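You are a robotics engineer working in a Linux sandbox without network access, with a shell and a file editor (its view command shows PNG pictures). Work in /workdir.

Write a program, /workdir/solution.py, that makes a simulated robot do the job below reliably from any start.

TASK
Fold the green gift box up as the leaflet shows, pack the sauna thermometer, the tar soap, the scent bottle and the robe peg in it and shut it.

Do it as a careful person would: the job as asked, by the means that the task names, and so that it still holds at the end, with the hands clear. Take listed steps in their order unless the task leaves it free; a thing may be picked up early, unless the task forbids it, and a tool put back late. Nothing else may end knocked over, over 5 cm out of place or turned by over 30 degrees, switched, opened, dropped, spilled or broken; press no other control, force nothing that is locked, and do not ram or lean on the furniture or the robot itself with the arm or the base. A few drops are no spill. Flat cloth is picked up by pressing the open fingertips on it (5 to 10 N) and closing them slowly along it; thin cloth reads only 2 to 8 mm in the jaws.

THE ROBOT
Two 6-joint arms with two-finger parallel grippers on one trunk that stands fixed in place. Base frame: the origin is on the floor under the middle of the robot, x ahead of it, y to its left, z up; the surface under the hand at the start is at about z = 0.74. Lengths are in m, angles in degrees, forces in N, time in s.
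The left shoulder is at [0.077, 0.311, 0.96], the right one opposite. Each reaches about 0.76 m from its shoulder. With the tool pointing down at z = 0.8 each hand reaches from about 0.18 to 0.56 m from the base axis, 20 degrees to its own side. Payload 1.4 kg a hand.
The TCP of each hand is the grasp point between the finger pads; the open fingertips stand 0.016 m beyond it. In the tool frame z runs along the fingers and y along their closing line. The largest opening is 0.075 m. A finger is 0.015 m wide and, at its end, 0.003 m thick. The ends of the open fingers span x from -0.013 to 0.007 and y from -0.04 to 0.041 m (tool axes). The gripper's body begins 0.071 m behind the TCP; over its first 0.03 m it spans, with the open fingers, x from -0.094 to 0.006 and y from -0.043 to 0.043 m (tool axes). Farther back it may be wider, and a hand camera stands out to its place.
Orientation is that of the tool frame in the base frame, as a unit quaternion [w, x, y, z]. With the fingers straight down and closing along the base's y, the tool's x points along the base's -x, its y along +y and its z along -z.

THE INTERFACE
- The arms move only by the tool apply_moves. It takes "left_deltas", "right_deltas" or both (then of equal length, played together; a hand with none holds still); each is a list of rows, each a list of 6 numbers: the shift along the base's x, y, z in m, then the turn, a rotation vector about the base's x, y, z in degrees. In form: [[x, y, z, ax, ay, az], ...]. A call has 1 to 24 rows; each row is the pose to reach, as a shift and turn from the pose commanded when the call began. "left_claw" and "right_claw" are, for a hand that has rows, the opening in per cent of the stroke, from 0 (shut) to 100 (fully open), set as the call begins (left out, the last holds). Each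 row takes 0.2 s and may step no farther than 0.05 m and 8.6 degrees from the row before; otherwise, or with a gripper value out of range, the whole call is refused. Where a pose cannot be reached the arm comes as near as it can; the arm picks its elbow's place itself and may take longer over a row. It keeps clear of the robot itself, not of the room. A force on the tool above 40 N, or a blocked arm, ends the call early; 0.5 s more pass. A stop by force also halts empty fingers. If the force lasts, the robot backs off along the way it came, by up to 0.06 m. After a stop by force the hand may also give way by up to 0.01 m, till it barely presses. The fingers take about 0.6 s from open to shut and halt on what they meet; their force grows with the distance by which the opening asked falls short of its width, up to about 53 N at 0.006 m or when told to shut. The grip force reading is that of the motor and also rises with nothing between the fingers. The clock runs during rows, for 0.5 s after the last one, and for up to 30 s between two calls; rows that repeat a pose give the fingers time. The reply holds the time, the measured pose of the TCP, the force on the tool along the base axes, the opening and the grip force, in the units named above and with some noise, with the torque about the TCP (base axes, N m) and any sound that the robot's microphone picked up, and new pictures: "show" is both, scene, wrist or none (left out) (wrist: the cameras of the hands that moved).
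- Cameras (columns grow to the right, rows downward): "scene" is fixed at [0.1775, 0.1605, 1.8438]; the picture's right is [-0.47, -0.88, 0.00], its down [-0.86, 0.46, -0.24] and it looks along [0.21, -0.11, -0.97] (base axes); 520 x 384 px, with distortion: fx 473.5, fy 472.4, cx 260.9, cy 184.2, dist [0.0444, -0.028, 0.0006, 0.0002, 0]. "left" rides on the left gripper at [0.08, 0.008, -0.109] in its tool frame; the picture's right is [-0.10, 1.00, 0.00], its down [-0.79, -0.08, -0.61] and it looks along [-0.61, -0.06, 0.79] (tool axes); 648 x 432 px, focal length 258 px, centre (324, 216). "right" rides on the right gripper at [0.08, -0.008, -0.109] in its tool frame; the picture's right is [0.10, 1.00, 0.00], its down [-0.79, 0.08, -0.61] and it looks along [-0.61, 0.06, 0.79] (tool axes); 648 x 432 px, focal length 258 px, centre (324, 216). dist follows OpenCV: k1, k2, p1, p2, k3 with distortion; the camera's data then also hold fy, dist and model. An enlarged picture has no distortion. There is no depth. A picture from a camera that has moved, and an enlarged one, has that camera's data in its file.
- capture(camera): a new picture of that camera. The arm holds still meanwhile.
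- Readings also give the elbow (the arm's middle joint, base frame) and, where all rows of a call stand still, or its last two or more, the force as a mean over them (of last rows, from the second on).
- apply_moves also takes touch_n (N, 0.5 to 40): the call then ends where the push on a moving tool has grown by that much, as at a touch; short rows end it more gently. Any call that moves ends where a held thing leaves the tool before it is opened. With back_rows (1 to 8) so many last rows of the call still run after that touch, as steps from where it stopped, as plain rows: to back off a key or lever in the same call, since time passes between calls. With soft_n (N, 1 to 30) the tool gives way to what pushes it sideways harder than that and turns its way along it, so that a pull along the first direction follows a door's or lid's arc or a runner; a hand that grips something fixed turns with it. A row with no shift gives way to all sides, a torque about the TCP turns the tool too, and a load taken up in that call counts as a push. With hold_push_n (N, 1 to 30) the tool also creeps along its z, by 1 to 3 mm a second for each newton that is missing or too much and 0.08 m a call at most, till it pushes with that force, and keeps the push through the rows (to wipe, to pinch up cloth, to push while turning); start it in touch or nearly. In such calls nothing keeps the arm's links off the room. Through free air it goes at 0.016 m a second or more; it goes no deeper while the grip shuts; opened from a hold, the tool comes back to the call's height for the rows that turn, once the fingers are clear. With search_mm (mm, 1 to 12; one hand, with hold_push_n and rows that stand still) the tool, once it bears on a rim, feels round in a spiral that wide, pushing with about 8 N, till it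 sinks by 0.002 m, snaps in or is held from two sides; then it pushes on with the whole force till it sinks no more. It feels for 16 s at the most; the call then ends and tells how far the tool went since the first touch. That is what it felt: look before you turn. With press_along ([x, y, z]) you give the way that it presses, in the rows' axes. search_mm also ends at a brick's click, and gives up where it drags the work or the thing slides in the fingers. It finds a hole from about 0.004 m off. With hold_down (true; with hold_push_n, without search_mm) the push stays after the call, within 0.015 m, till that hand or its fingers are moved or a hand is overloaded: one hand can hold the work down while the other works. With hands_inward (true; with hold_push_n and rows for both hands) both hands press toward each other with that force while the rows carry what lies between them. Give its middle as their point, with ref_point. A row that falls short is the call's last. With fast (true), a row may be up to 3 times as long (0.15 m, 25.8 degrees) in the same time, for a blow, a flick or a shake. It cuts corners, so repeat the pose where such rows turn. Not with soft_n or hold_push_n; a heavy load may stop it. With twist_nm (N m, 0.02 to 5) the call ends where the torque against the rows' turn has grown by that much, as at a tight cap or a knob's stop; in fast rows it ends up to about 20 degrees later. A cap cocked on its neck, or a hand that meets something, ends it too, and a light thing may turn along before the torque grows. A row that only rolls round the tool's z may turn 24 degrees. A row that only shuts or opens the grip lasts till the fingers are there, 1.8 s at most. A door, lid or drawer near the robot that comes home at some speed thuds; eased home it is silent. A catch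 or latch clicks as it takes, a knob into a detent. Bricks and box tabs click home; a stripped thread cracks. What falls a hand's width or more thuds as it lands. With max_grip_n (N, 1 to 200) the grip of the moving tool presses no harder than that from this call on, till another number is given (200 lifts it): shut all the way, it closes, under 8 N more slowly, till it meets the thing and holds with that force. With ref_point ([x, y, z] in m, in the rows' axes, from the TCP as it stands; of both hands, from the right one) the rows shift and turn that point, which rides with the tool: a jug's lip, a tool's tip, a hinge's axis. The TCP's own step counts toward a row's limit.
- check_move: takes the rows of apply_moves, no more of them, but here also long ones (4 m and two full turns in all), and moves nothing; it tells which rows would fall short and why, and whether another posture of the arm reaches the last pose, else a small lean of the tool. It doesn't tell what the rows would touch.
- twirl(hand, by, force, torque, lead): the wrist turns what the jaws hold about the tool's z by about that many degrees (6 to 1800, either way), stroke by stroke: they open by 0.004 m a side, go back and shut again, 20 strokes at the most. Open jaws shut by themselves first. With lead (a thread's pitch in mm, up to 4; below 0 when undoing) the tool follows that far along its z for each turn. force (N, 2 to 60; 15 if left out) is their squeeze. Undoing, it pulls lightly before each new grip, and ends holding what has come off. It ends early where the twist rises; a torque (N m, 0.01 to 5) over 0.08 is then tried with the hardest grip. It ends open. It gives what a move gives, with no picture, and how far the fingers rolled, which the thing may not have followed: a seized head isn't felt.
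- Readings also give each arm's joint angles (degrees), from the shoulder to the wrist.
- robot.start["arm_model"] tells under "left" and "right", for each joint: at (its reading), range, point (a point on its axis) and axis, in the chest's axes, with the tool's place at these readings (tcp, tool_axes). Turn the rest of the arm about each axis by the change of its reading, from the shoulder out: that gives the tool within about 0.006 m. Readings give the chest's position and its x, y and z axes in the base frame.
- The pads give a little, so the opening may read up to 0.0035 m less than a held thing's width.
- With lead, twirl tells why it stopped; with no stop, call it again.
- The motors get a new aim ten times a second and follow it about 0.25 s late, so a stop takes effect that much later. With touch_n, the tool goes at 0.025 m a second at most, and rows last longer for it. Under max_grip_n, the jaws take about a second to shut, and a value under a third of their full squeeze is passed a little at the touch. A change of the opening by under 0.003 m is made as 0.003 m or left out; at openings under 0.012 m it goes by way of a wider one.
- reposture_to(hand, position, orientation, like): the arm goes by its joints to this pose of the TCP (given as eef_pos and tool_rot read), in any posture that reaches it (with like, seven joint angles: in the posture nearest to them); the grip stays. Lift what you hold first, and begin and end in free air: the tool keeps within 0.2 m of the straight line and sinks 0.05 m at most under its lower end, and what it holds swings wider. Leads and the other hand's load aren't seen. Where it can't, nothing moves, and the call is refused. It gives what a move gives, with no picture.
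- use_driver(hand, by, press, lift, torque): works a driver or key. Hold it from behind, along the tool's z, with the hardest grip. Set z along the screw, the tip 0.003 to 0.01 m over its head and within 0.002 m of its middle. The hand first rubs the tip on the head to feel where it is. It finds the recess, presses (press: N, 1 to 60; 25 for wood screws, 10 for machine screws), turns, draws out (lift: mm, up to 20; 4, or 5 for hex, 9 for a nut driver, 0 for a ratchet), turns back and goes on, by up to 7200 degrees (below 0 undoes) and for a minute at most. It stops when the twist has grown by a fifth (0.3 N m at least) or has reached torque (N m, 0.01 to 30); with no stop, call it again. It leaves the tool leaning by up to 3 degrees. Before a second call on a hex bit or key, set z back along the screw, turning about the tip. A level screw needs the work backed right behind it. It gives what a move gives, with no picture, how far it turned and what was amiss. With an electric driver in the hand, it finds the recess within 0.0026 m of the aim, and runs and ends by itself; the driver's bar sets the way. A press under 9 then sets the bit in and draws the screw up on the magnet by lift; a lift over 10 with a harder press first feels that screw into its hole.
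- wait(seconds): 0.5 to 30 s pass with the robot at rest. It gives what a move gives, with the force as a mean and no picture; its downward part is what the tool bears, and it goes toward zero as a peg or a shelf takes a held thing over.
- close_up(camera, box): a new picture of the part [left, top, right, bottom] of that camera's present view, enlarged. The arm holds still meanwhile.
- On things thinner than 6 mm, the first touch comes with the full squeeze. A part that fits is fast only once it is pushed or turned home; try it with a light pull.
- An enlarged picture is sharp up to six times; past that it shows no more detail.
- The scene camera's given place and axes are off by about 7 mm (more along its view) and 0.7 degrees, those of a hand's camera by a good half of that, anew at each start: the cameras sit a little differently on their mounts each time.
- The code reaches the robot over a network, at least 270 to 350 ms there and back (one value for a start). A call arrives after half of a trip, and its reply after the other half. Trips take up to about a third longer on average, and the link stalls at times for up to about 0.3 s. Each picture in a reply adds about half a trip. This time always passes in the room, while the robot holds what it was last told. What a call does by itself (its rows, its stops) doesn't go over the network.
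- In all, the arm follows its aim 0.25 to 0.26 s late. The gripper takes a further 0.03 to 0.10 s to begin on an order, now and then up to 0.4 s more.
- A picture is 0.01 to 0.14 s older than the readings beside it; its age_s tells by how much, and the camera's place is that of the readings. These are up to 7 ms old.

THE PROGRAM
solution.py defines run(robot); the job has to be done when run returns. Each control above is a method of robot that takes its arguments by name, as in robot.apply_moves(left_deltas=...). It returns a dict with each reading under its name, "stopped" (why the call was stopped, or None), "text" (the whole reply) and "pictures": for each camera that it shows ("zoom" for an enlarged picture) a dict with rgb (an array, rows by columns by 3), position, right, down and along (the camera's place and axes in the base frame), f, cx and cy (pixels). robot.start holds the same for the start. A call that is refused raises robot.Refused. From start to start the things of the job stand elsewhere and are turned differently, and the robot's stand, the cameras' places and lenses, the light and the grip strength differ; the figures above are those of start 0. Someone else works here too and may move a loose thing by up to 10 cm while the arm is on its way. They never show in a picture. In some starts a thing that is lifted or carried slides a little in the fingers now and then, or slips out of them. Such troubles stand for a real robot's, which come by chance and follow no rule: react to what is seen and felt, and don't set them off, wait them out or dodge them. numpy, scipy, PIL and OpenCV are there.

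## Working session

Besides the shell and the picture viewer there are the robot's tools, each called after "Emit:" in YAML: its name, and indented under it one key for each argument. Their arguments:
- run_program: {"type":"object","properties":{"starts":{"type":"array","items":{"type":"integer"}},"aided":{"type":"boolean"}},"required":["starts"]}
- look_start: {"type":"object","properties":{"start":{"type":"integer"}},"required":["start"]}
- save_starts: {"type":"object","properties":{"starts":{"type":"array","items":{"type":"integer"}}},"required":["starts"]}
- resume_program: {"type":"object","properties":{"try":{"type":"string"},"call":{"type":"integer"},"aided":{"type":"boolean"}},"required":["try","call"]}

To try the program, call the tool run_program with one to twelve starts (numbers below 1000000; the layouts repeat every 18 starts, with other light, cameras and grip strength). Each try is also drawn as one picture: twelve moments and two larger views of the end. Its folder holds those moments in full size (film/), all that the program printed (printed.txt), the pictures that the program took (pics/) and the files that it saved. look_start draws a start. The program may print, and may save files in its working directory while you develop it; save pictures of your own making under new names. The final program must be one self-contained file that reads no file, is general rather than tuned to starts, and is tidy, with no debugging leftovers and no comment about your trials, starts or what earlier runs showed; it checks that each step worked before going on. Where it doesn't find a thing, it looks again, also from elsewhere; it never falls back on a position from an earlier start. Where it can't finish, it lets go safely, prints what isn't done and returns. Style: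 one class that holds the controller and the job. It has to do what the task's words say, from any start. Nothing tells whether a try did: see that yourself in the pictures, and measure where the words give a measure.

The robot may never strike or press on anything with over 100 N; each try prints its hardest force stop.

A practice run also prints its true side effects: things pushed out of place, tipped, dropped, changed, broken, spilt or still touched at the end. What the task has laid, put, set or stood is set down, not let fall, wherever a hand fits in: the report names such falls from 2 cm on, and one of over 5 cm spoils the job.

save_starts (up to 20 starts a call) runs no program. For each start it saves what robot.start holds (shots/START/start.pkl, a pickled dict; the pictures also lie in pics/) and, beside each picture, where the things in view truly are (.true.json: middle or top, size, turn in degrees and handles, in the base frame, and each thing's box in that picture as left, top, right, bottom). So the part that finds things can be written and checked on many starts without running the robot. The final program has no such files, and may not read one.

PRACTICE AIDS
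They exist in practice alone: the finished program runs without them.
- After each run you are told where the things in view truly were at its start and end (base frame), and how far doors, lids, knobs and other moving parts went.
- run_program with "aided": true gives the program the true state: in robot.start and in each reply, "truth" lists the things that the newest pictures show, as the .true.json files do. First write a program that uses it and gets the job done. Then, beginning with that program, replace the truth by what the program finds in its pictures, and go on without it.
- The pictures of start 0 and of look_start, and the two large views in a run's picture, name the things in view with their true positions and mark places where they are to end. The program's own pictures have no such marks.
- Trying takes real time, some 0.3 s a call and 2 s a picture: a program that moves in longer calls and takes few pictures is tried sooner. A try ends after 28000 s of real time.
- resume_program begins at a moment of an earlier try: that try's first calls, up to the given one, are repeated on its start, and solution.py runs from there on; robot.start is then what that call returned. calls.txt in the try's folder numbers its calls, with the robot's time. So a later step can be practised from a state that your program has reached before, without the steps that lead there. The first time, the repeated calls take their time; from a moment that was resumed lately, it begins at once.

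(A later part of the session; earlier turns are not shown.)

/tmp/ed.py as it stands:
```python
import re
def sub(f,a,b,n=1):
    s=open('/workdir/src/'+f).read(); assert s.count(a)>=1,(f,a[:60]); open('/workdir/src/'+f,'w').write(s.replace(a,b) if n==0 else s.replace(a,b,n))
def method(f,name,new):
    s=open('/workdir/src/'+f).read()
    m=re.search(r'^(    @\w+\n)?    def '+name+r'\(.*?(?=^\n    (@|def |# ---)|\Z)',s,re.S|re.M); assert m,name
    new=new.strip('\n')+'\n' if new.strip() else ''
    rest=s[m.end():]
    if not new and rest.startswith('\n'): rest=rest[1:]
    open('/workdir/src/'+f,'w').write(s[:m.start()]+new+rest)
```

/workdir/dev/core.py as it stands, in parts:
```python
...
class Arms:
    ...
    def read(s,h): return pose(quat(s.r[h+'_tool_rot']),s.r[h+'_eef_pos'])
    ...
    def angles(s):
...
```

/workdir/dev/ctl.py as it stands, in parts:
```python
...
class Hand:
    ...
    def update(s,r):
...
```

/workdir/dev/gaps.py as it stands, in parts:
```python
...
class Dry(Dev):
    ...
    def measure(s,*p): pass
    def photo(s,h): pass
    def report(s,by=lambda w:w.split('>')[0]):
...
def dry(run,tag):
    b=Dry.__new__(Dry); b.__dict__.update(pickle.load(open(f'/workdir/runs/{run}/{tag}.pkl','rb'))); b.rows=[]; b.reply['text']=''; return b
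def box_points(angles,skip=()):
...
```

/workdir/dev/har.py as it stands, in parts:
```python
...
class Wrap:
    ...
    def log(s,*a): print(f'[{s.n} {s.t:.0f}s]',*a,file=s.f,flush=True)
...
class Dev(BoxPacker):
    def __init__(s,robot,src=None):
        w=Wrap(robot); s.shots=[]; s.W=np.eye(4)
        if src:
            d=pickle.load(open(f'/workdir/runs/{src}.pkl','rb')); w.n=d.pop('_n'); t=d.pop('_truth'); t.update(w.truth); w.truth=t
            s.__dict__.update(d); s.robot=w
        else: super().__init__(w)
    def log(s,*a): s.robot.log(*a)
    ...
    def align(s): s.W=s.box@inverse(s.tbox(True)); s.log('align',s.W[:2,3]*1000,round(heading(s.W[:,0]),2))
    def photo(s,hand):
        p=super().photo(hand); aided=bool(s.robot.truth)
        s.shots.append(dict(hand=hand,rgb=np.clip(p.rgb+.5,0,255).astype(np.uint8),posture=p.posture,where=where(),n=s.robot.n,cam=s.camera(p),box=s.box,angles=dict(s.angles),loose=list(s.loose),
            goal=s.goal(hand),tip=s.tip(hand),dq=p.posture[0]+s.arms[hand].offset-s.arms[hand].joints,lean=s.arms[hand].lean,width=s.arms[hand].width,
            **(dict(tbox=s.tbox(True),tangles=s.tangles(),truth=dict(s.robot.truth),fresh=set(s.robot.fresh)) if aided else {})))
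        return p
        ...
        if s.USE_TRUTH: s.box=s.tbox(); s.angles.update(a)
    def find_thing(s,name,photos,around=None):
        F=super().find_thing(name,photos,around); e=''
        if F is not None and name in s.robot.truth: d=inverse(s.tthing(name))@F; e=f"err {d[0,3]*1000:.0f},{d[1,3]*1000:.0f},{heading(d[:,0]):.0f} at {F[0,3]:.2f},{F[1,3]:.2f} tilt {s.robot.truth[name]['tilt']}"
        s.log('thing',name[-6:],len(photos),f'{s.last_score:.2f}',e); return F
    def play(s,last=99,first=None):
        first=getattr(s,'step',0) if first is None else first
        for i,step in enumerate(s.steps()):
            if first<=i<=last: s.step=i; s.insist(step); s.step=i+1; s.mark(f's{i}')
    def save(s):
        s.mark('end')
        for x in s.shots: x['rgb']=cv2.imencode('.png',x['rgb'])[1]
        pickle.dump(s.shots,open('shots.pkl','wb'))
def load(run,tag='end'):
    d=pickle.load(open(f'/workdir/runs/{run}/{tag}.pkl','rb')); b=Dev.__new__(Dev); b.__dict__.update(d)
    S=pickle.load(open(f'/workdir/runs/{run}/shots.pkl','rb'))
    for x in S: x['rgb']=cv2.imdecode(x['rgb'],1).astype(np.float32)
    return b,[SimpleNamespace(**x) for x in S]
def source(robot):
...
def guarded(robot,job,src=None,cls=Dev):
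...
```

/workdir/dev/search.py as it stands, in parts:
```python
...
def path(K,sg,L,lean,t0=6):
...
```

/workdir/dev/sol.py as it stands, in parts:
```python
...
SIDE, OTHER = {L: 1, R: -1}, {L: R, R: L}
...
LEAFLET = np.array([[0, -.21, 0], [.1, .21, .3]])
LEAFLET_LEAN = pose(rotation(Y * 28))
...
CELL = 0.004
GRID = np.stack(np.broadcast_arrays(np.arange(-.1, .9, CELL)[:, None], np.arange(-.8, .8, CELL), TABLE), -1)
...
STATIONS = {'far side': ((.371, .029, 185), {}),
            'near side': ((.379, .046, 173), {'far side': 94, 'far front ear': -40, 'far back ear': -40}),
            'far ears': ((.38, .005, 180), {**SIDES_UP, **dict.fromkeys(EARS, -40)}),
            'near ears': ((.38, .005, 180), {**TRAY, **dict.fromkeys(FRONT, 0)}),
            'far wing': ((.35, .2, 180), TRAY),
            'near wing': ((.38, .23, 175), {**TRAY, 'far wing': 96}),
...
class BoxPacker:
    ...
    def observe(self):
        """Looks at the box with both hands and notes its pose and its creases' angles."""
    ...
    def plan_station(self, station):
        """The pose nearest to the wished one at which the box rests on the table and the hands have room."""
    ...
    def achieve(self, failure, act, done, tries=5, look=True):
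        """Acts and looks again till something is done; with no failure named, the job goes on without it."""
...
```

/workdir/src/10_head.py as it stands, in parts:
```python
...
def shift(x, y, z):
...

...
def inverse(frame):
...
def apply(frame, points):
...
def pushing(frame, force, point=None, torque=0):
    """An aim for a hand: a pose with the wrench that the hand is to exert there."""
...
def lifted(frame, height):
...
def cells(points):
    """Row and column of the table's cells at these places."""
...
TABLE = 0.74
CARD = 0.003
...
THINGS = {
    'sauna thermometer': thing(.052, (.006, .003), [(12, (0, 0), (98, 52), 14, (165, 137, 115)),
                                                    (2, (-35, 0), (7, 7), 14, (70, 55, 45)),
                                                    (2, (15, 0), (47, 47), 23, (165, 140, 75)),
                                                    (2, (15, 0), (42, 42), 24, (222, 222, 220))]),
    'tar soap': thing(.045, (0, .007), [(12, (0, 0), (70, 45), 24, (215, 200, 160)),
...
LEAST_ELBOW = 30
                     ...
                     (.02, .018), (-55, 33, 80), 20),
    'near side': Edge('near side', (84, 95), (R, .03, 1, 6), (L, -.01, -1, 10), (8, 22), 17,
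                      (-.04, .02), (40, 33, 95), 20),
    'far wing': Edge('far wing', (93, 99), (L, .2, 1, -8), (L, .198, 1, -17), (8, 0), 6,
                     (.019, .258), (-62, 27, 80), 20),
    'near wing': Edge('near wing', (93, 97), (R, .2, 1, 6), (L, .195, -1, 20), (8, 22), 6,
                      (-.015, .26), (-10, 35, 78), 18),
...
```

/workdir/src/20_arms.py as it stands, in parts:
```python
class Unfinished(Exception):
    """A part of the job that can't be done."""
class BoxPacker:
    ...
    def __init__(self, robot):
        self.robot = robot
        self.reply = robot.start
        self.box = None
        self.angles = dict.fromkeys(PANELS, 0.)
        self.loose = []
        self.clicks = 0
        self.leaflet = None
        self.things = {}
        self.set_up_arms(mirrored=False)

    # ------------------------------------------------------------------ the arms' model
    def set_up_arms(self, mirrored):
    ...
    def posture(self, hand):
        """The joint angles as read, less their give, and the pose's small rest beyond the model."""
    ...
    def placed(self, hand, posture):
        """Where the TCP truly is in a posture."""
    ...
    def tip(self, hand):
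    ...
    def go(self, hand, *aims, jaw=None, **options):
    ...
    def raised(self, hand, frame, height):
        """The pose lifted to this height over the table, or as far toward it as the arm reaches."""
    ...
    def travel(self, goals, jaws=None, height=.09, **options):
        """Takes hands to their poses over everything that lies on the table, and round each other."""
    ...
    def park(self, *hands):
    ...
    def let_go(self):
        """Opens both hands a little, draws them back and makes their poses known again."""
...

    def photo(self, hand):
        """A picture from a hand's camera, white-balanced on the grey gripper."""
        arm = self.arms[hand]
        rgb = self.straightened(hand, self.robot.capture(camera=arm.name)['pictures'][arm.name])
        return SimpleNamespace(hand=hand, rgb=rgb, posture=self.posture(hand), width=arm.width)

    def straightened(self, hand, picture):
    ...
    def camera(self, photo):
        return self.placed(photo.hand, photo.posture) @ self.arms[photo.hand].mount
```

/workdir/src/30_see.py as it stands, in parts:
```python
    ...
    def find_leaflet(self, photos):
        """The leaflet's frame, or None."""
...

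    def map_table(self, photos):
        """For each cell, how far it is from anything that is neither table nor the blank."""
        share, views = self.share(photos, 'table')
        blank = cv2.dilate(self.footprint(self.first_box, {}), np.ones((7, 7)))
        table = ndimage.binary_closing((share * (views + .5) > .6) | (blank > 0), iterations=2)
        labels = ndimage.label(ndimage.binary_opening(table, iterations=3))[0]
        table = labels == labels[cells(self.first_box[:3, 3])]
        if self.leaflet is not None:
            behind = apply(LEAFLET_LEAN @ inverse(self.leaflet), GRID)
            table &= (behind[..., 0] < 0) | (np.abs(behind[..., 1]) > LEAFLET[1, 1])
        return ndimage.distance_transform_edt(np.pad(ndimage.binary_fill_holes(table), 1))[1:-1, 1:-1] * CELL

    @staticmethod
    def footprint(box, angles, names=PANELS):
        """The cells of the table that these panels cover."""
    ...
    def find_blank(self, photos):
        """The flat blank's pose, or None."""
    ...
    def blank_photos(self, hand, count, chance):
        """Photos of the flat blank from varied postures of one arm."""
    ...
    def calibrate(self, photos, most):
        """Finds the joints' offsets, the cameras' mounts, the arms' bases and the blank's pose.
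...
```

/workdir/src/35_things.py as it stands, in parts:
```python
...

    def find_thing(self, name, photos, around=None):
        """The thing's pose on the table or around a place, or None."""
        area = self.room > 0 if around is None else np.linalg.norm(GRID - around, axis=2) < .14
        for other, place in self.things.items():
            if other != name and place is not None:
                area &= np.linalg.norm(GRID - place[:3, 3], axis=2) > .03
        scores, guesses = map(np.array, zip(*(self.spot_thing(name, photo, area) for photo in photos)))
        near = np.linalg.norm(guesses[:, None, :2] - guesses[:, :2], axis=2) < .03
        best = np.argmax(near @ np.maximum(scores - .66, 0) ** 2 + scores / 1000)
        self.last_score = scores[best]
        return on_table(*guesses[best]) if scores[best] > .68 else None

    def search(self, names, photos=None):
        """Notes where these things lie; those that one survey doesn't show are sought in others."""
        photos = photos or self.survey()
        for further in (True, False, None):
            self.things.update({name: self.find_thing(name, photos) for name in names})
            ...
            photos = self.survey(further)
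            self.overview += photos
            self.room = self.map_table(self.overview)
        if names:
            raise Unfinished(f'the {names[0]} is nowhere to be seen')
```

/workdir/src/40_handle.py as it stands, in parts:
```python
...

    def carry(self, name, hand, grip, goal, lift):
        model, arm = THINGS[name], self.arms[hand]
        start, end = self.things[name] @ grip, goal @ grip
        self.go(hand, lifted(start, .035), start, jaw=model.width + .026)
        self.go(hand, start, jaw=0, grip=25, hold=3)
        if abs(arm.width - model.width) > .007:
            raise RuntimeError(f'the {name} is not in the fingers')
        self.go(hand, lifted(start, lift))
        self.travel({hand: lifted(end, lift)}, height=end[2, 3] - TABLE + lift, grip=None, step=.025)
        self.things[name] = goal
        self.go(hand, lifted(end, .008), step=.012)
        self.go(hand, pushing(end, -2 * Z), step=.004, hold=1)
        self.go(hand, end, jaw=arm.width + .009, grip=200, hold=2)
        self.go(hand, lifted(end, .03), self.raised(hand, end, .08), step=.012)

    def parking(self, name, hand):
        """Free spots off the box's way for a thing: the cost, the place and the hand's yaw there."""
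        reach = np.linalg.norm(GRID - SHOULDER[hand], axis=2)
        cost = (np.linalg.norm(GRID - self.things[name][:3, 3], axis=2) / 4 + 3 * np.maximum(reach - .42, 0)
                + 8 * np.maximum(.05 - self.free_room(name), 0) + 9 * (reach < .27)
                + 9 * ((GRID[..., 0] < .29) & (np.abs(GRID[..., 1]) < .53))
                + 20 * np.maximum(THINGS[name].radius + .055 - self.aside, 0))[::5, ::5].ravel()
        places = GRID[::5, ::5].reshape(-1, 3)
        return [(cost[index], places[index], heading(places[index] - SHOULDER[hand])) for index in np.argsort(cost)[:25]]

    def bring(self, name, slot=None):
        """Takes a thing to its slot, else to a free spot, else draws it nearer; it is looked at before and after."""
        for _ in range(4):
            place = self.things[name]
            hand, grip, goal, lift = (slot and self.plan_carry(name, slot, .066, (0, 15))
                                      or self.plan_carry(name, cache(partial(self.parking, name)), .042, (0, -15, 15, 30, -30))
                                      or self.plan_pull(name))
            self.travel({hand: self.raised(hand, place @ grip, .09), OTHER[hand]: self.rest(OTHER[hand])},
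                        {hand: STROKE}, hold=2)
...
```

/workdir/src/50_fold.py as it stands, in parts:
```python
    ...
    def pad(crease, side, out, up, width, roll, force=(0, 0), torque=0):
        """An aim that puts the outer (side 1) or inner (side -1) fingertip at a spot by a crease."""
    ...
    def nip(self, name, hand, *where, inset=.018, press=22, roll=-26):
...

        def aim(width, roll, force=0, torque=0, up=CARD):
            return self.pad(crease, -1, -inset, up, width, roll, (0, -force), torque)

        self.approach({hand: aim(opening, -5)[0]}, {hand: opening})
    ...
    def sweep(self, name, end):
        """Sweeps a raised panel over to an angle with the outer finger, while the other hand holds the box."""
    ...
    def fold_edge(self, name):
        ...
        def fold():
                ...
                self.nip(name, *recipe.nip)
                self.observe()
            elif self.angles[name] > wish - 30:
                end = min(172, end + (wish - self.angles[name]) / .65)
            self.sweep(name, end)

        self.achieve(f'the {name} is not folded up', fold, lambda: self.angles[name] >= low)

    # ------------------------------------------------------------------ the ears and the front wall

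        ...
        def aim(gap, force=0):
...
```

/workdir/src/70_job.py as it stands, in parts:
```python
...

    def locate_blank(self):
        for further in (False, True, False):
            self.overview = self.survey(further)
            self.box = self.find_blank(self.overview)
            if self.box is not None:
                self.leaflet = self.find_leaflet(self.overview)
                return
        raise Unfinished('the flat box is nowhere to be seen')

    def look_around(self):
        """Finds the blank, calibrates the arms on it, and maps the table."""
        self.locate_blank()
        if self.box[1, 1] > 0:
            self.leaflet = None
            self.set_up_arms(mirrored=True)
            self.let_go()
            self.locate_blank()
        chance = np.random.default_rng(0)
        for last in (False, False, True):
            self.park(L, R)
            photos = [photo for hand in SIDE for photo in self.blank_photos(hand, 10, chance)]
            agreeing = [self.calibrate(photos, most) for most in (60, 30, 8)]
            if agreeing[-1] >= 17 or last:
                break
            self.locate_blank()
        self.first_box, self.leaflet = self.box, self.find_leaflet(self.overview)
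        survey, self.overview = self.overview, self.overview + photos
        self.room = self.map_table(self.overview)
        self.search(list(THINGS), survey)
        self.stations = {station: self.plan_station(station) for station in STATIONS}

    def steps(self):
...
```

```bash
cd /workdir; tools/wl 104_start5 403 470 | cut -c1-150; cat dev/keys.py | head -70
```

```text
403 938s] seen 0.352,0.004,180 e-0,0,0.1 
403 938s] MARK s11
405 944s] thing ometer 1 0.82 err 2,-1,0 at 0.44,0.49 tilt 0
406 carr31 b[1 -1] l[1 -3 1]w75
407 carr32 b[1 -1] l[2 -1 -2]w52
408 carr35 b[1 -1] l[3 0 -2]w52
411 carr38 b[0 0] l[2 2 1]w52
412 carr39 b[0 0] l[4 0 0]w52
413 carr40 b[0 0] l[3 -1 0]w61
414 carr41 b[0 0] l[1 0 0]w61
415 brin71 b[0 0] l[2 -1 1]w75
416 968s] thing ometer 1 0.87 err -6,-1,-1 at 0.40,-0.00 tilt 0
419 973s] seen 0.352,0.004,180 e-1,0,0.1 
419 973s] MARK s12
422 983s] thing r soap 1 0.80 err -5,-2,1 at 0.33,0.50 tilt 0
423 carr31 b[1 -1] l[2 -4 1]w71
424 carr32 b[1 -1] l[3 -3 0]w45
425 carr35 b[1 -1] l[3 -1 1]w45
428 carr38 b[1 0] l[2 -1 -3]w45
429 carr39 b[1 0] l[3 0 2]w45
430 carr40 b[1 0] l[2 -2 -2]w54
431 carr41 b[1 0] l[1 -2 0]w54
432 brin71 b[1 0] l[1 -2 0]w75
433 1008s] thing r soap 1 0.92 err -2,-1,0 at 0.34,-0.02 tilt 0
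436 1014s] seen 0.352,0.004,180 e-1,0,0.1 
436 1014s] MARK s13
438 1020s] thing bottle 1 0.87 err 1,-5,-1 at 0.30,-0.44 tilt 0
439 carr31 b[1 0] r[3 1 -1]w58
440 carr32 b[1 0] r[4 0 -3]w32
441 carr35 b[1 0] r[0 2 -1]w32
443 carr38 b[1 0] r[-1 0 -1]w32
444 carr39 b[1 0] r[2 2 -1]w32
445 carr40 b[1 0] r[1 3 -2]w41
446 carr41 b[1 0] r[-1 1 1]w41
447 brin71 b[1 0] r[-1 1 1]w75
448 1043s] thing bottle 1 0.97 err 3,-1,0 at 0.29,0.00 tilt 0
451 1049s] seen 0.352,0.004,180 e-1,0,0.1 
451 1049s] MARK s14
453 1055s] thing be peg 1 0.91 err 2,-2,54 at 0.46,-0.42 tilt 0
454 carr31 b[1 -1] r[0 2 -2]w54
455 carr32 b[1 0] r[3 1 -5]w31
456 carr35 b[1 -1] r[2 0 -1]w31
458 carr38 b[1 0] r[0 0 12]w31
459 carr39 b[1 0] r[0 -2 18]w31
460 carr40 b[1 0] r[-1 -2 13]w40
461 carr41 b[1 0] r[1 1 -2]w40
462 brin71 b[1 0] r[0 0 -1]w75
463 1076s] thing be peg 1 0.62 
from gaps import *
def rows_of(b,station,angles,act):
    """aims (hand, pose in box frame, wrench in box frame, where) of an action"""
    b.box=on_table(*STATIONS[station][0]); b.angles=dict.fromkeys(PANELS,0.); b.angles.update(STATIONS[station][1]); b.angles.update(angles); b.rows=[]; lf=b.leaflet; b.leaflet=None
    for h in SIDE: b.arms[h].joints=b.solve(h,b.rest(h))
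    out=[]; mv=b.move
    def move(ways,*a,**k):
        if 'travel' not in where():
            for h,w in ways.items():
                for aim in w:
                    T,F=aim if isinstance(aim,tuple) else (aim,np.zeros(6))
                    out.append((h,inverse(b.box)@T,(F.reshape(2,3)@b.box[:3,:3]).ravel(),where()))
        mv(ways,*a,**k)
    b.move=move; act(); del b.move; b.leaflet=lf
    return out
def plat(b,h,q):
    s=b.body(h,q); return (to_block(s[:,:3],np.array([-.2,-.44,.8]),np.array([.16,.44,.85]))-s[:,3]).min()
def leaf(b,h,q):
    s=b.body(h,q); return (to_block(apply(inverse(b.leaflet),s[:,:3]),*LEAFLET)-s[:,3]).min()
def margins(b,rows,B):
    o=[]
    for h,T,F,w in rows:
        q=b.solve(h,B@T,spare=3,give=0)
        if q is None: o.append((-.1,-.1,-.1)); continue
        F=(F.reshape(2,3)@B[:3,:3].T).ravel(); c=cmdq(b,h,q,F)
        o.append((plat(b,h,c),leaf(b,h,q),(155-q[2])/1000))
    return np.array(o)
ACTS={'far side':lambda b:[({},lambda:b.nip('far side',*EDGES['far side'].nip)),({'far side':13},lambda:b.sweep('far side',160))],
 'near side':lambda b:[({},lambda:b.nip('near side',*EDGES['near side'].nip)),({'near side':13},lambda:b.sweep('near side',160))],
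 'far ears':lambda b:[({k:-42},partial(b.fold_ear,k)) for k in ('far front ear','far back ear')]+[({'far side':a},partial(b.nudge,'far side')) for a in (80,96)],
 'near ears':lambda b:[({k:-42},partial(b.fold_ear,k)) for k in ('near front ear','near back ear')]+[({'near side':a},partial(b.nudge,'near side')) for a in (80,96)],
 'far wing':lambda b:[({},lambda:b.nip('far wing',*EDGES['far wing'].nip)),({'far wing':13},lambda:b.sweep('far wing',165))],
 'near wing':lambda b:[({},lambda:b.nip('near wing',*EDGES['near wing'].nip)),({'near wing':13},lambda:b.sweep('near wing',165)),({},lambda:b.nip('flap',*EDGES['flap'].nip)),({'flap':13},lambda:b.sweep('flap',100))]}
```

```bash
cd /workdir; cat > /tmp/e.py <<'EOF'
from ed import *
sub('10_head.py',"(R, .03, 1, 6), (L, -.01, -1, 10)","(R, .03, 1, 0), (L, -.01, -1, 10)")
sub('10_head.py',"(L, .2, 1, -8), (L, .198, 1, -17)","(L, .2, 1, 0), (L, .198, 1, -17)")
sub('10_head.py',"(R, .2, 1, 6), (L, .195, -1, 20)","(R, .2, 1, 0), (L, .195, -1, 20)")
sub('50_fold.py',"""        def aim(width, roll, force=0, torque=0, up=CARD):
            return self.pad(crease, -1, -inset, up, width, roll, (0, -force), torque)
""","""        def aim(width, roll, force=0, torque=0, up=CARD):
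            return self.pad(crease, -1, -inset, up, width, roll, (-2 * (torque > 0), -force), torque)
""")
sub('50_fold.py',"""                self.observe()
            elif self.angles[name] > wish - 30:
                end = min(172, end + (wish - self.angles[name]) / .65)
            self.sweep(name, end)

        self.achieve(f'the {name} is not folded up', fold, lambda: self.angles[name] >= low)
""","""                self.observe()
            elif self.angles[name] > wish - 30:
                end = min(172, end + (wish - self.angles[name]) / .65)
            if self.angles[name] > 4:
                self.sweep(name, end)

        self.achieve(f'the {name} is not folded up', fold, lambda: self.angles[name] >= low, tries=8)
""")
sub('20_arms.py','''    def photo(self, hand):
        """A picture from a hand's camera, white-balanced on the grey gripper."""
        arm = self.arms[hand]
        rgb = self.straightened(hand, self.robot.capture(camera=arm.name)['pictures'][arm.name])
        return SimpleNamespace(hand=hand, rgb=rgb, posture=self.posture(hand), width=arm.width)
''','''    def photo(self, hand, level=0):
        """A picture from a hand's camera of what lies at a level over the table, white-balanced on the grey gripper."""
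        arm = self.arms[hand]
        rgb = self.straightened(hand, self.robot.capture(camera=arm.name)['pictures'][arm.name])
        return SimpleNamespace(hand=hand, rgb=rgb, posture=self.posture(hand), width=arm.width, level=level)
''')
sub('20_arms.py',"return self.placed(photo.hand, photo.posture) @ self.arms[photo.hand].mount","return lifted(self.placed(photo.hand, photo.posture), -photo.level) @ self.arms[photo.hand].mount")
method('40_handle.py','carry','''
    def carry(self, name, hand, grip, goal, lift):
        model, start = THINGS[name], self.things[name] @ grip
        self.go(hand, lifted(start, .035), start, jaw=model.width + .026)
        self.go(hand, start, jaw=0, grip=25, hold=3)
        if abs(self.arms[hand].width - model.width) > .007:
            raise RuntimeError(f'the {name} is not in the fingers')
        grip = lifted(grip, self.tip(hand)[2, 3] - start[2, 3])
        end = goal @ grip
        self.go(hand, lifted(start, lift))
        self.travel({hand: lifted(end, lift)}, height=end[2, 3] - TABLE + lift, grip=None, step=.025, hold=2)
        self.things[name] = goal
        self.set_down(hand, shift(*-self.slip(name, hand, grip)) @ end)

    def slip(self, name, hand, grip):
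        """How far a held thing is seen to be from where the fingers should hold it."""
        due = (self.tip(hand) @ inverse(grip))[:3, 3]
        seen = self.find_thing(name, [self.photo(hand, due[2] - TABLE)], np.r_[due[:2], TABLE], .03)
        slip = np.zeros(3) if seen is None else (seen[:3, 3] - due) * [1, 1, 0]
        return slip * (np.linalg.norm(slip) < .02)

    def set_down(self, hand, end):
        """Lowers a held thing till it stands, a little aside if it meets something on the way, and lets it go."""
        for aside in ((0, 0), (0, -.005), (0, .005), (.005, 0), (-.005, 0), (0, 0)):
            spot = shift(*self.box[:3, :2] @ aside) @ end
            self.go(hand, lifted(spot, .033), lifted(spot, .008), step=.012, hold=1)
            if self.tip(hand)[2, 3] < end[2, 3] + .017:
                break
            self.go(hand, lifted(spot, .033))
        self.go(hand, pushing(spot, -2 * Z), step=.004, hold=1)
        self.go(hand, spot, jaw=self.arms[hand].width + .009, grip=200, hold=2)
        self.go(hand, lifted(spot, .03), self.raised(hand, spot, .08), step=.012)
''')
sub('35_things.py',"def find_thing(self, name, photos, around=None):","def find_thing(self, name, photos, around=None, within=.14):")
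sub('35_things.py',"axis=2) < .14","axis=2) < within")
EOF
tools/py /tmp/e.py
python3 - <<'EOF'
import re
s=open('/workdir/dev/har.py').read()
s=s.replace("def photo(s,hand):\n        p=super().photo(hand);","def photo(s,hand,level=0):\n        p=super().photo(hand,level);").replace("s.shots.append(dict(hand=hand,","s.shots.append(dict(level=level,hand=hand,")
s=s.replace("def find_thing(s,name,photos,around=None):\n        F=super().find_thing(name,photos,around);","def find_thing(s,name,photos,*around):\n        F=super().find_thing(name,photos,*around);")
s=s.replace("b.__dict__.update(d)\n    S=","b.__dict__.update(d); fix(b)\n    S=").replace("s.__dict__.update(d); s.robot=w","s.__dict__.update(d); s.robot=w; fix(s)")
s=s.replace("def load(run,tag='end'):","def fix(b):\n    for p in getattr(b,'overview',[]): p.__dict__.setdefault('level',0)\n    for a in b.arms.values(): a.limits[2,0]=LEAST_ELBOW\ndef load(run,tag='end'):")
s=s.replace("return b,[SimpleNamespace(**x) for x in S]","return b,[SimpleNamespace(**{'level':0,**x}) for x in S]")
s=s.replace("    def play(s,","    def slip(s,name,hand,grip):\n        v=super().slip(name,hand,grip); s.log('slip',(v@s.box[:3,:3]*1000).round(1)); return v\n    def play(s,")
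open('/workdir/dev/har.py','w').write(s)
s=open('/workdir/dev/gaps.py').read()
s=s.replace("def photo(s,h): pass","def photo(s,*h): pass\n    def slip(s,*a): return np.zeros(3)").replace("b.rows=[]; b.reply['text']=''","fix(b); b.rows=[]; b.reply['text']=''")
open('/workdir/dev/gaps.py','w').write(s)
EOF
python3 dev/mk.py; sed -n 30,70p dev/keys.py; time tools/smk 104_start5 104_start7 104_start12 101_start3 097_start14 101_start1
```

```text
 'far ears':lambda b:[({k:-42},partial(b.fold_ear,k)) for k in ('far front ear','far back ear')]+[({'far side':a},partial(b.nudge,'far side')) for a in (80,96)],
 'near ears':lambda b:[({k:-42},partial(b.fold_ear,k)) for k in ('near front ear','near back ear')]+[({'near side':a},partial(b.nudge,'near side')) for a in (80,96)],
 'far wing':lambda b:[({},lambda:b.nip('far wing',*EDGES['far wing'].nip)),({'far wing':13},lambda:b.sweep('far wing',165))],
 'near wing':lambda b:[({},lambda:b.nip('near wing',*EDGES['near wing'].nip)),({'near wing':13},lambda:b.sweep('near wing',165)),({},lambda:b.nip('flap',*EDGES['flap'].nip)),({'flap':13},lambda:b.sweep('flap',100))]}
== 104_start5 {'far side': 0.371, 0.029, -175, 'near side': 0.379, 0.046, 173, 'far ears': 0.375, 0.005, 180, 'near ears': 0.395, 0.02, 180, 'far wing': 0.345, 0.23, 180, 'near wing': 0.39, 0.23, 175, 'lid': 0.35, 0.0, 180}
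  step 6 nudge:1490>hold_down:1376 [ 14.   8. 156. 107. 149. 113.]
  step 8 observe:977 [ 12.   6. 118. 110. 124. 116.]
  step 10 sweep:1414 [  4.  16. 107.  98.  92. 114.]
  step 10 sweep:1418 [  7.   2. 107. 109.  98. 118.]
  step 10 sweep:1429 [  6.  12. 107. 102. 101. 106.]
== 104_start7 {'far side': 0.371, 0.029, -175, 'near side': 0.379, 0.031, 173, 'far ears': 0.35, -0.04, 180, 'near ears': 0.39, -0.01, 180, 'far wing': 0.345, 0.23, 180, 'near wing': 0.385, 0.245, 175, 'lid': 0.35, 0.0, 180}
  step 3 nip:1362 [364. 354.  23. 149.   3. 147.]
  step 3 nip:1363 [378. 384.  26. 149.   7. 147.]
  step 6 nudge:1490>hold_down:1376 [ 16.   6. 100. 104.  93. 109.]
  step 6 nudge:1493>lift_off:1380 [ 18.   8. 100. 101.  98. 106.]
  step 8 observe:977 [ 16.   8. 101. 115.  97. 121.]
  step 8 sweep:1431>lift_off:1380 [ 12.   3. 110.  90. 106.  96.]
  step 10 sweep:1414 [  6.  14.  83.  95.  79. 111.]
  step 10 sweep:1418 [ 10.  -1.  83. 107.  78. 117.]
  step 10 sweep:1429 [  9.   8.  83.  99.  78. 103.]
== 104_start12 {'far side': 0.371, 0.029, -175, 'near side': 0.379, 0.046, 173, 'far ears': 0.37, 0.02, 176, 'near ears': 0.385, 0.005, 180, 'far wing': 0.345, 0.23, 180, 'near wing': 0.39, 0.23, 175, 'lid': 0.35, 0.0, 180}
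  step 10 sweep:1418 [ 13.   5. 107. 112.  99. 120.]
== 101_start3 {'far side': 0.326, -0.016, -171, 'near side': 0.374, 0.106, 177, 'far ears': 0.28, 0.035, -176, 'near ears': 0.39, -0.085, -176, 'far wing': 0.345, 0.215, 176, 'near wing': 0.37, 0.17, -177, 'lid': 0.35, 0.0, 180}
  step 3 nip:1362 [326. 319.  11. 146.  -9. 144.]
  step 3 nip:1363 [337. 351.  14. 146.  -7. 144.]
  step 3 nip:1366 [304. 327.  22. 146.   4. 144.]
  step 4 shift_box:1161 [288. 287.   5. 146.   8. 144.]
  step 4 shift_box:1163 [316. 313.   5. 146.   8. 144.]
  step 4 sweep:1407>hold_down:1376 [76. 79. 28.  2. 25. -4.]
  step 4 sweep:1408 [66. 54. 17.  2. 19. -4.]
  step 4 sweep:1414 [42. 45. 26.  2. 66.  6.]
  step 4 sweep:1418 [27. 29. 60.  2. 60.  1.]
  step 4 sweep:1429 [30. 33. 52.  2. 51. -2.]
  step 5 shift_box:1161 [309. 308.   6. 146.   0. 144.]
  step 5 shift_box:1163 [309. 308.   6. 146.   0. 144.]
  step 5 shift_box:1164 [307. 302.  10. 146.   6. 144.]
  step 8 nip:1362 [283. 282.  11. 146.  -1. 144.]
== 097_start14 {'far side': 0.366, 0.029, -175, 'near side': 0.389, 0.046, 173, 'far ears': 0.35, 0.02, 176, 'near ears': 0.405, 0.02, 176, 'far wing': 0.345, 0.23, 180, 'near wing': 0.39, 0.23, 175, 'lid': 0.35, 0.0, 180}
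  step 10 sweep:1414 [  3.  22. 106.  98.  85. 111.]
  step 10 sweep:1418 [  5.  12. 106. 109.  91. 116.]
  step 10 sweep:1429 [  5.  21. 106. 102.  95. 104.]
== 101_start1 {'far side': 0.371, 0.029, -175, 'near side': 0.394, 0.076, 173, 'far ears': 0.36, -0.025, -176, 'near ears': 0.395, 0.005, 176, 'far wing': 0.345, 0.23, 180, 'near wing': 0.385, 0.23, -177, 'lid': 0.35, 0.0, 180}
  step 5 fold_ear:1473 [152. 172.  11.  35.   8.  32.]
  step 10 sweep:1414 [  7.  26.  72. 123.  77. 122.]
  step 10 sweep:1418 [  8.  13.  72. 125.  74. 128.]
  step 10 sweep:1429 [  7.  19.  72. 120.  71. 121.]
real	1m20.108s
user	2m11.315s
sys	0m1.621s
```

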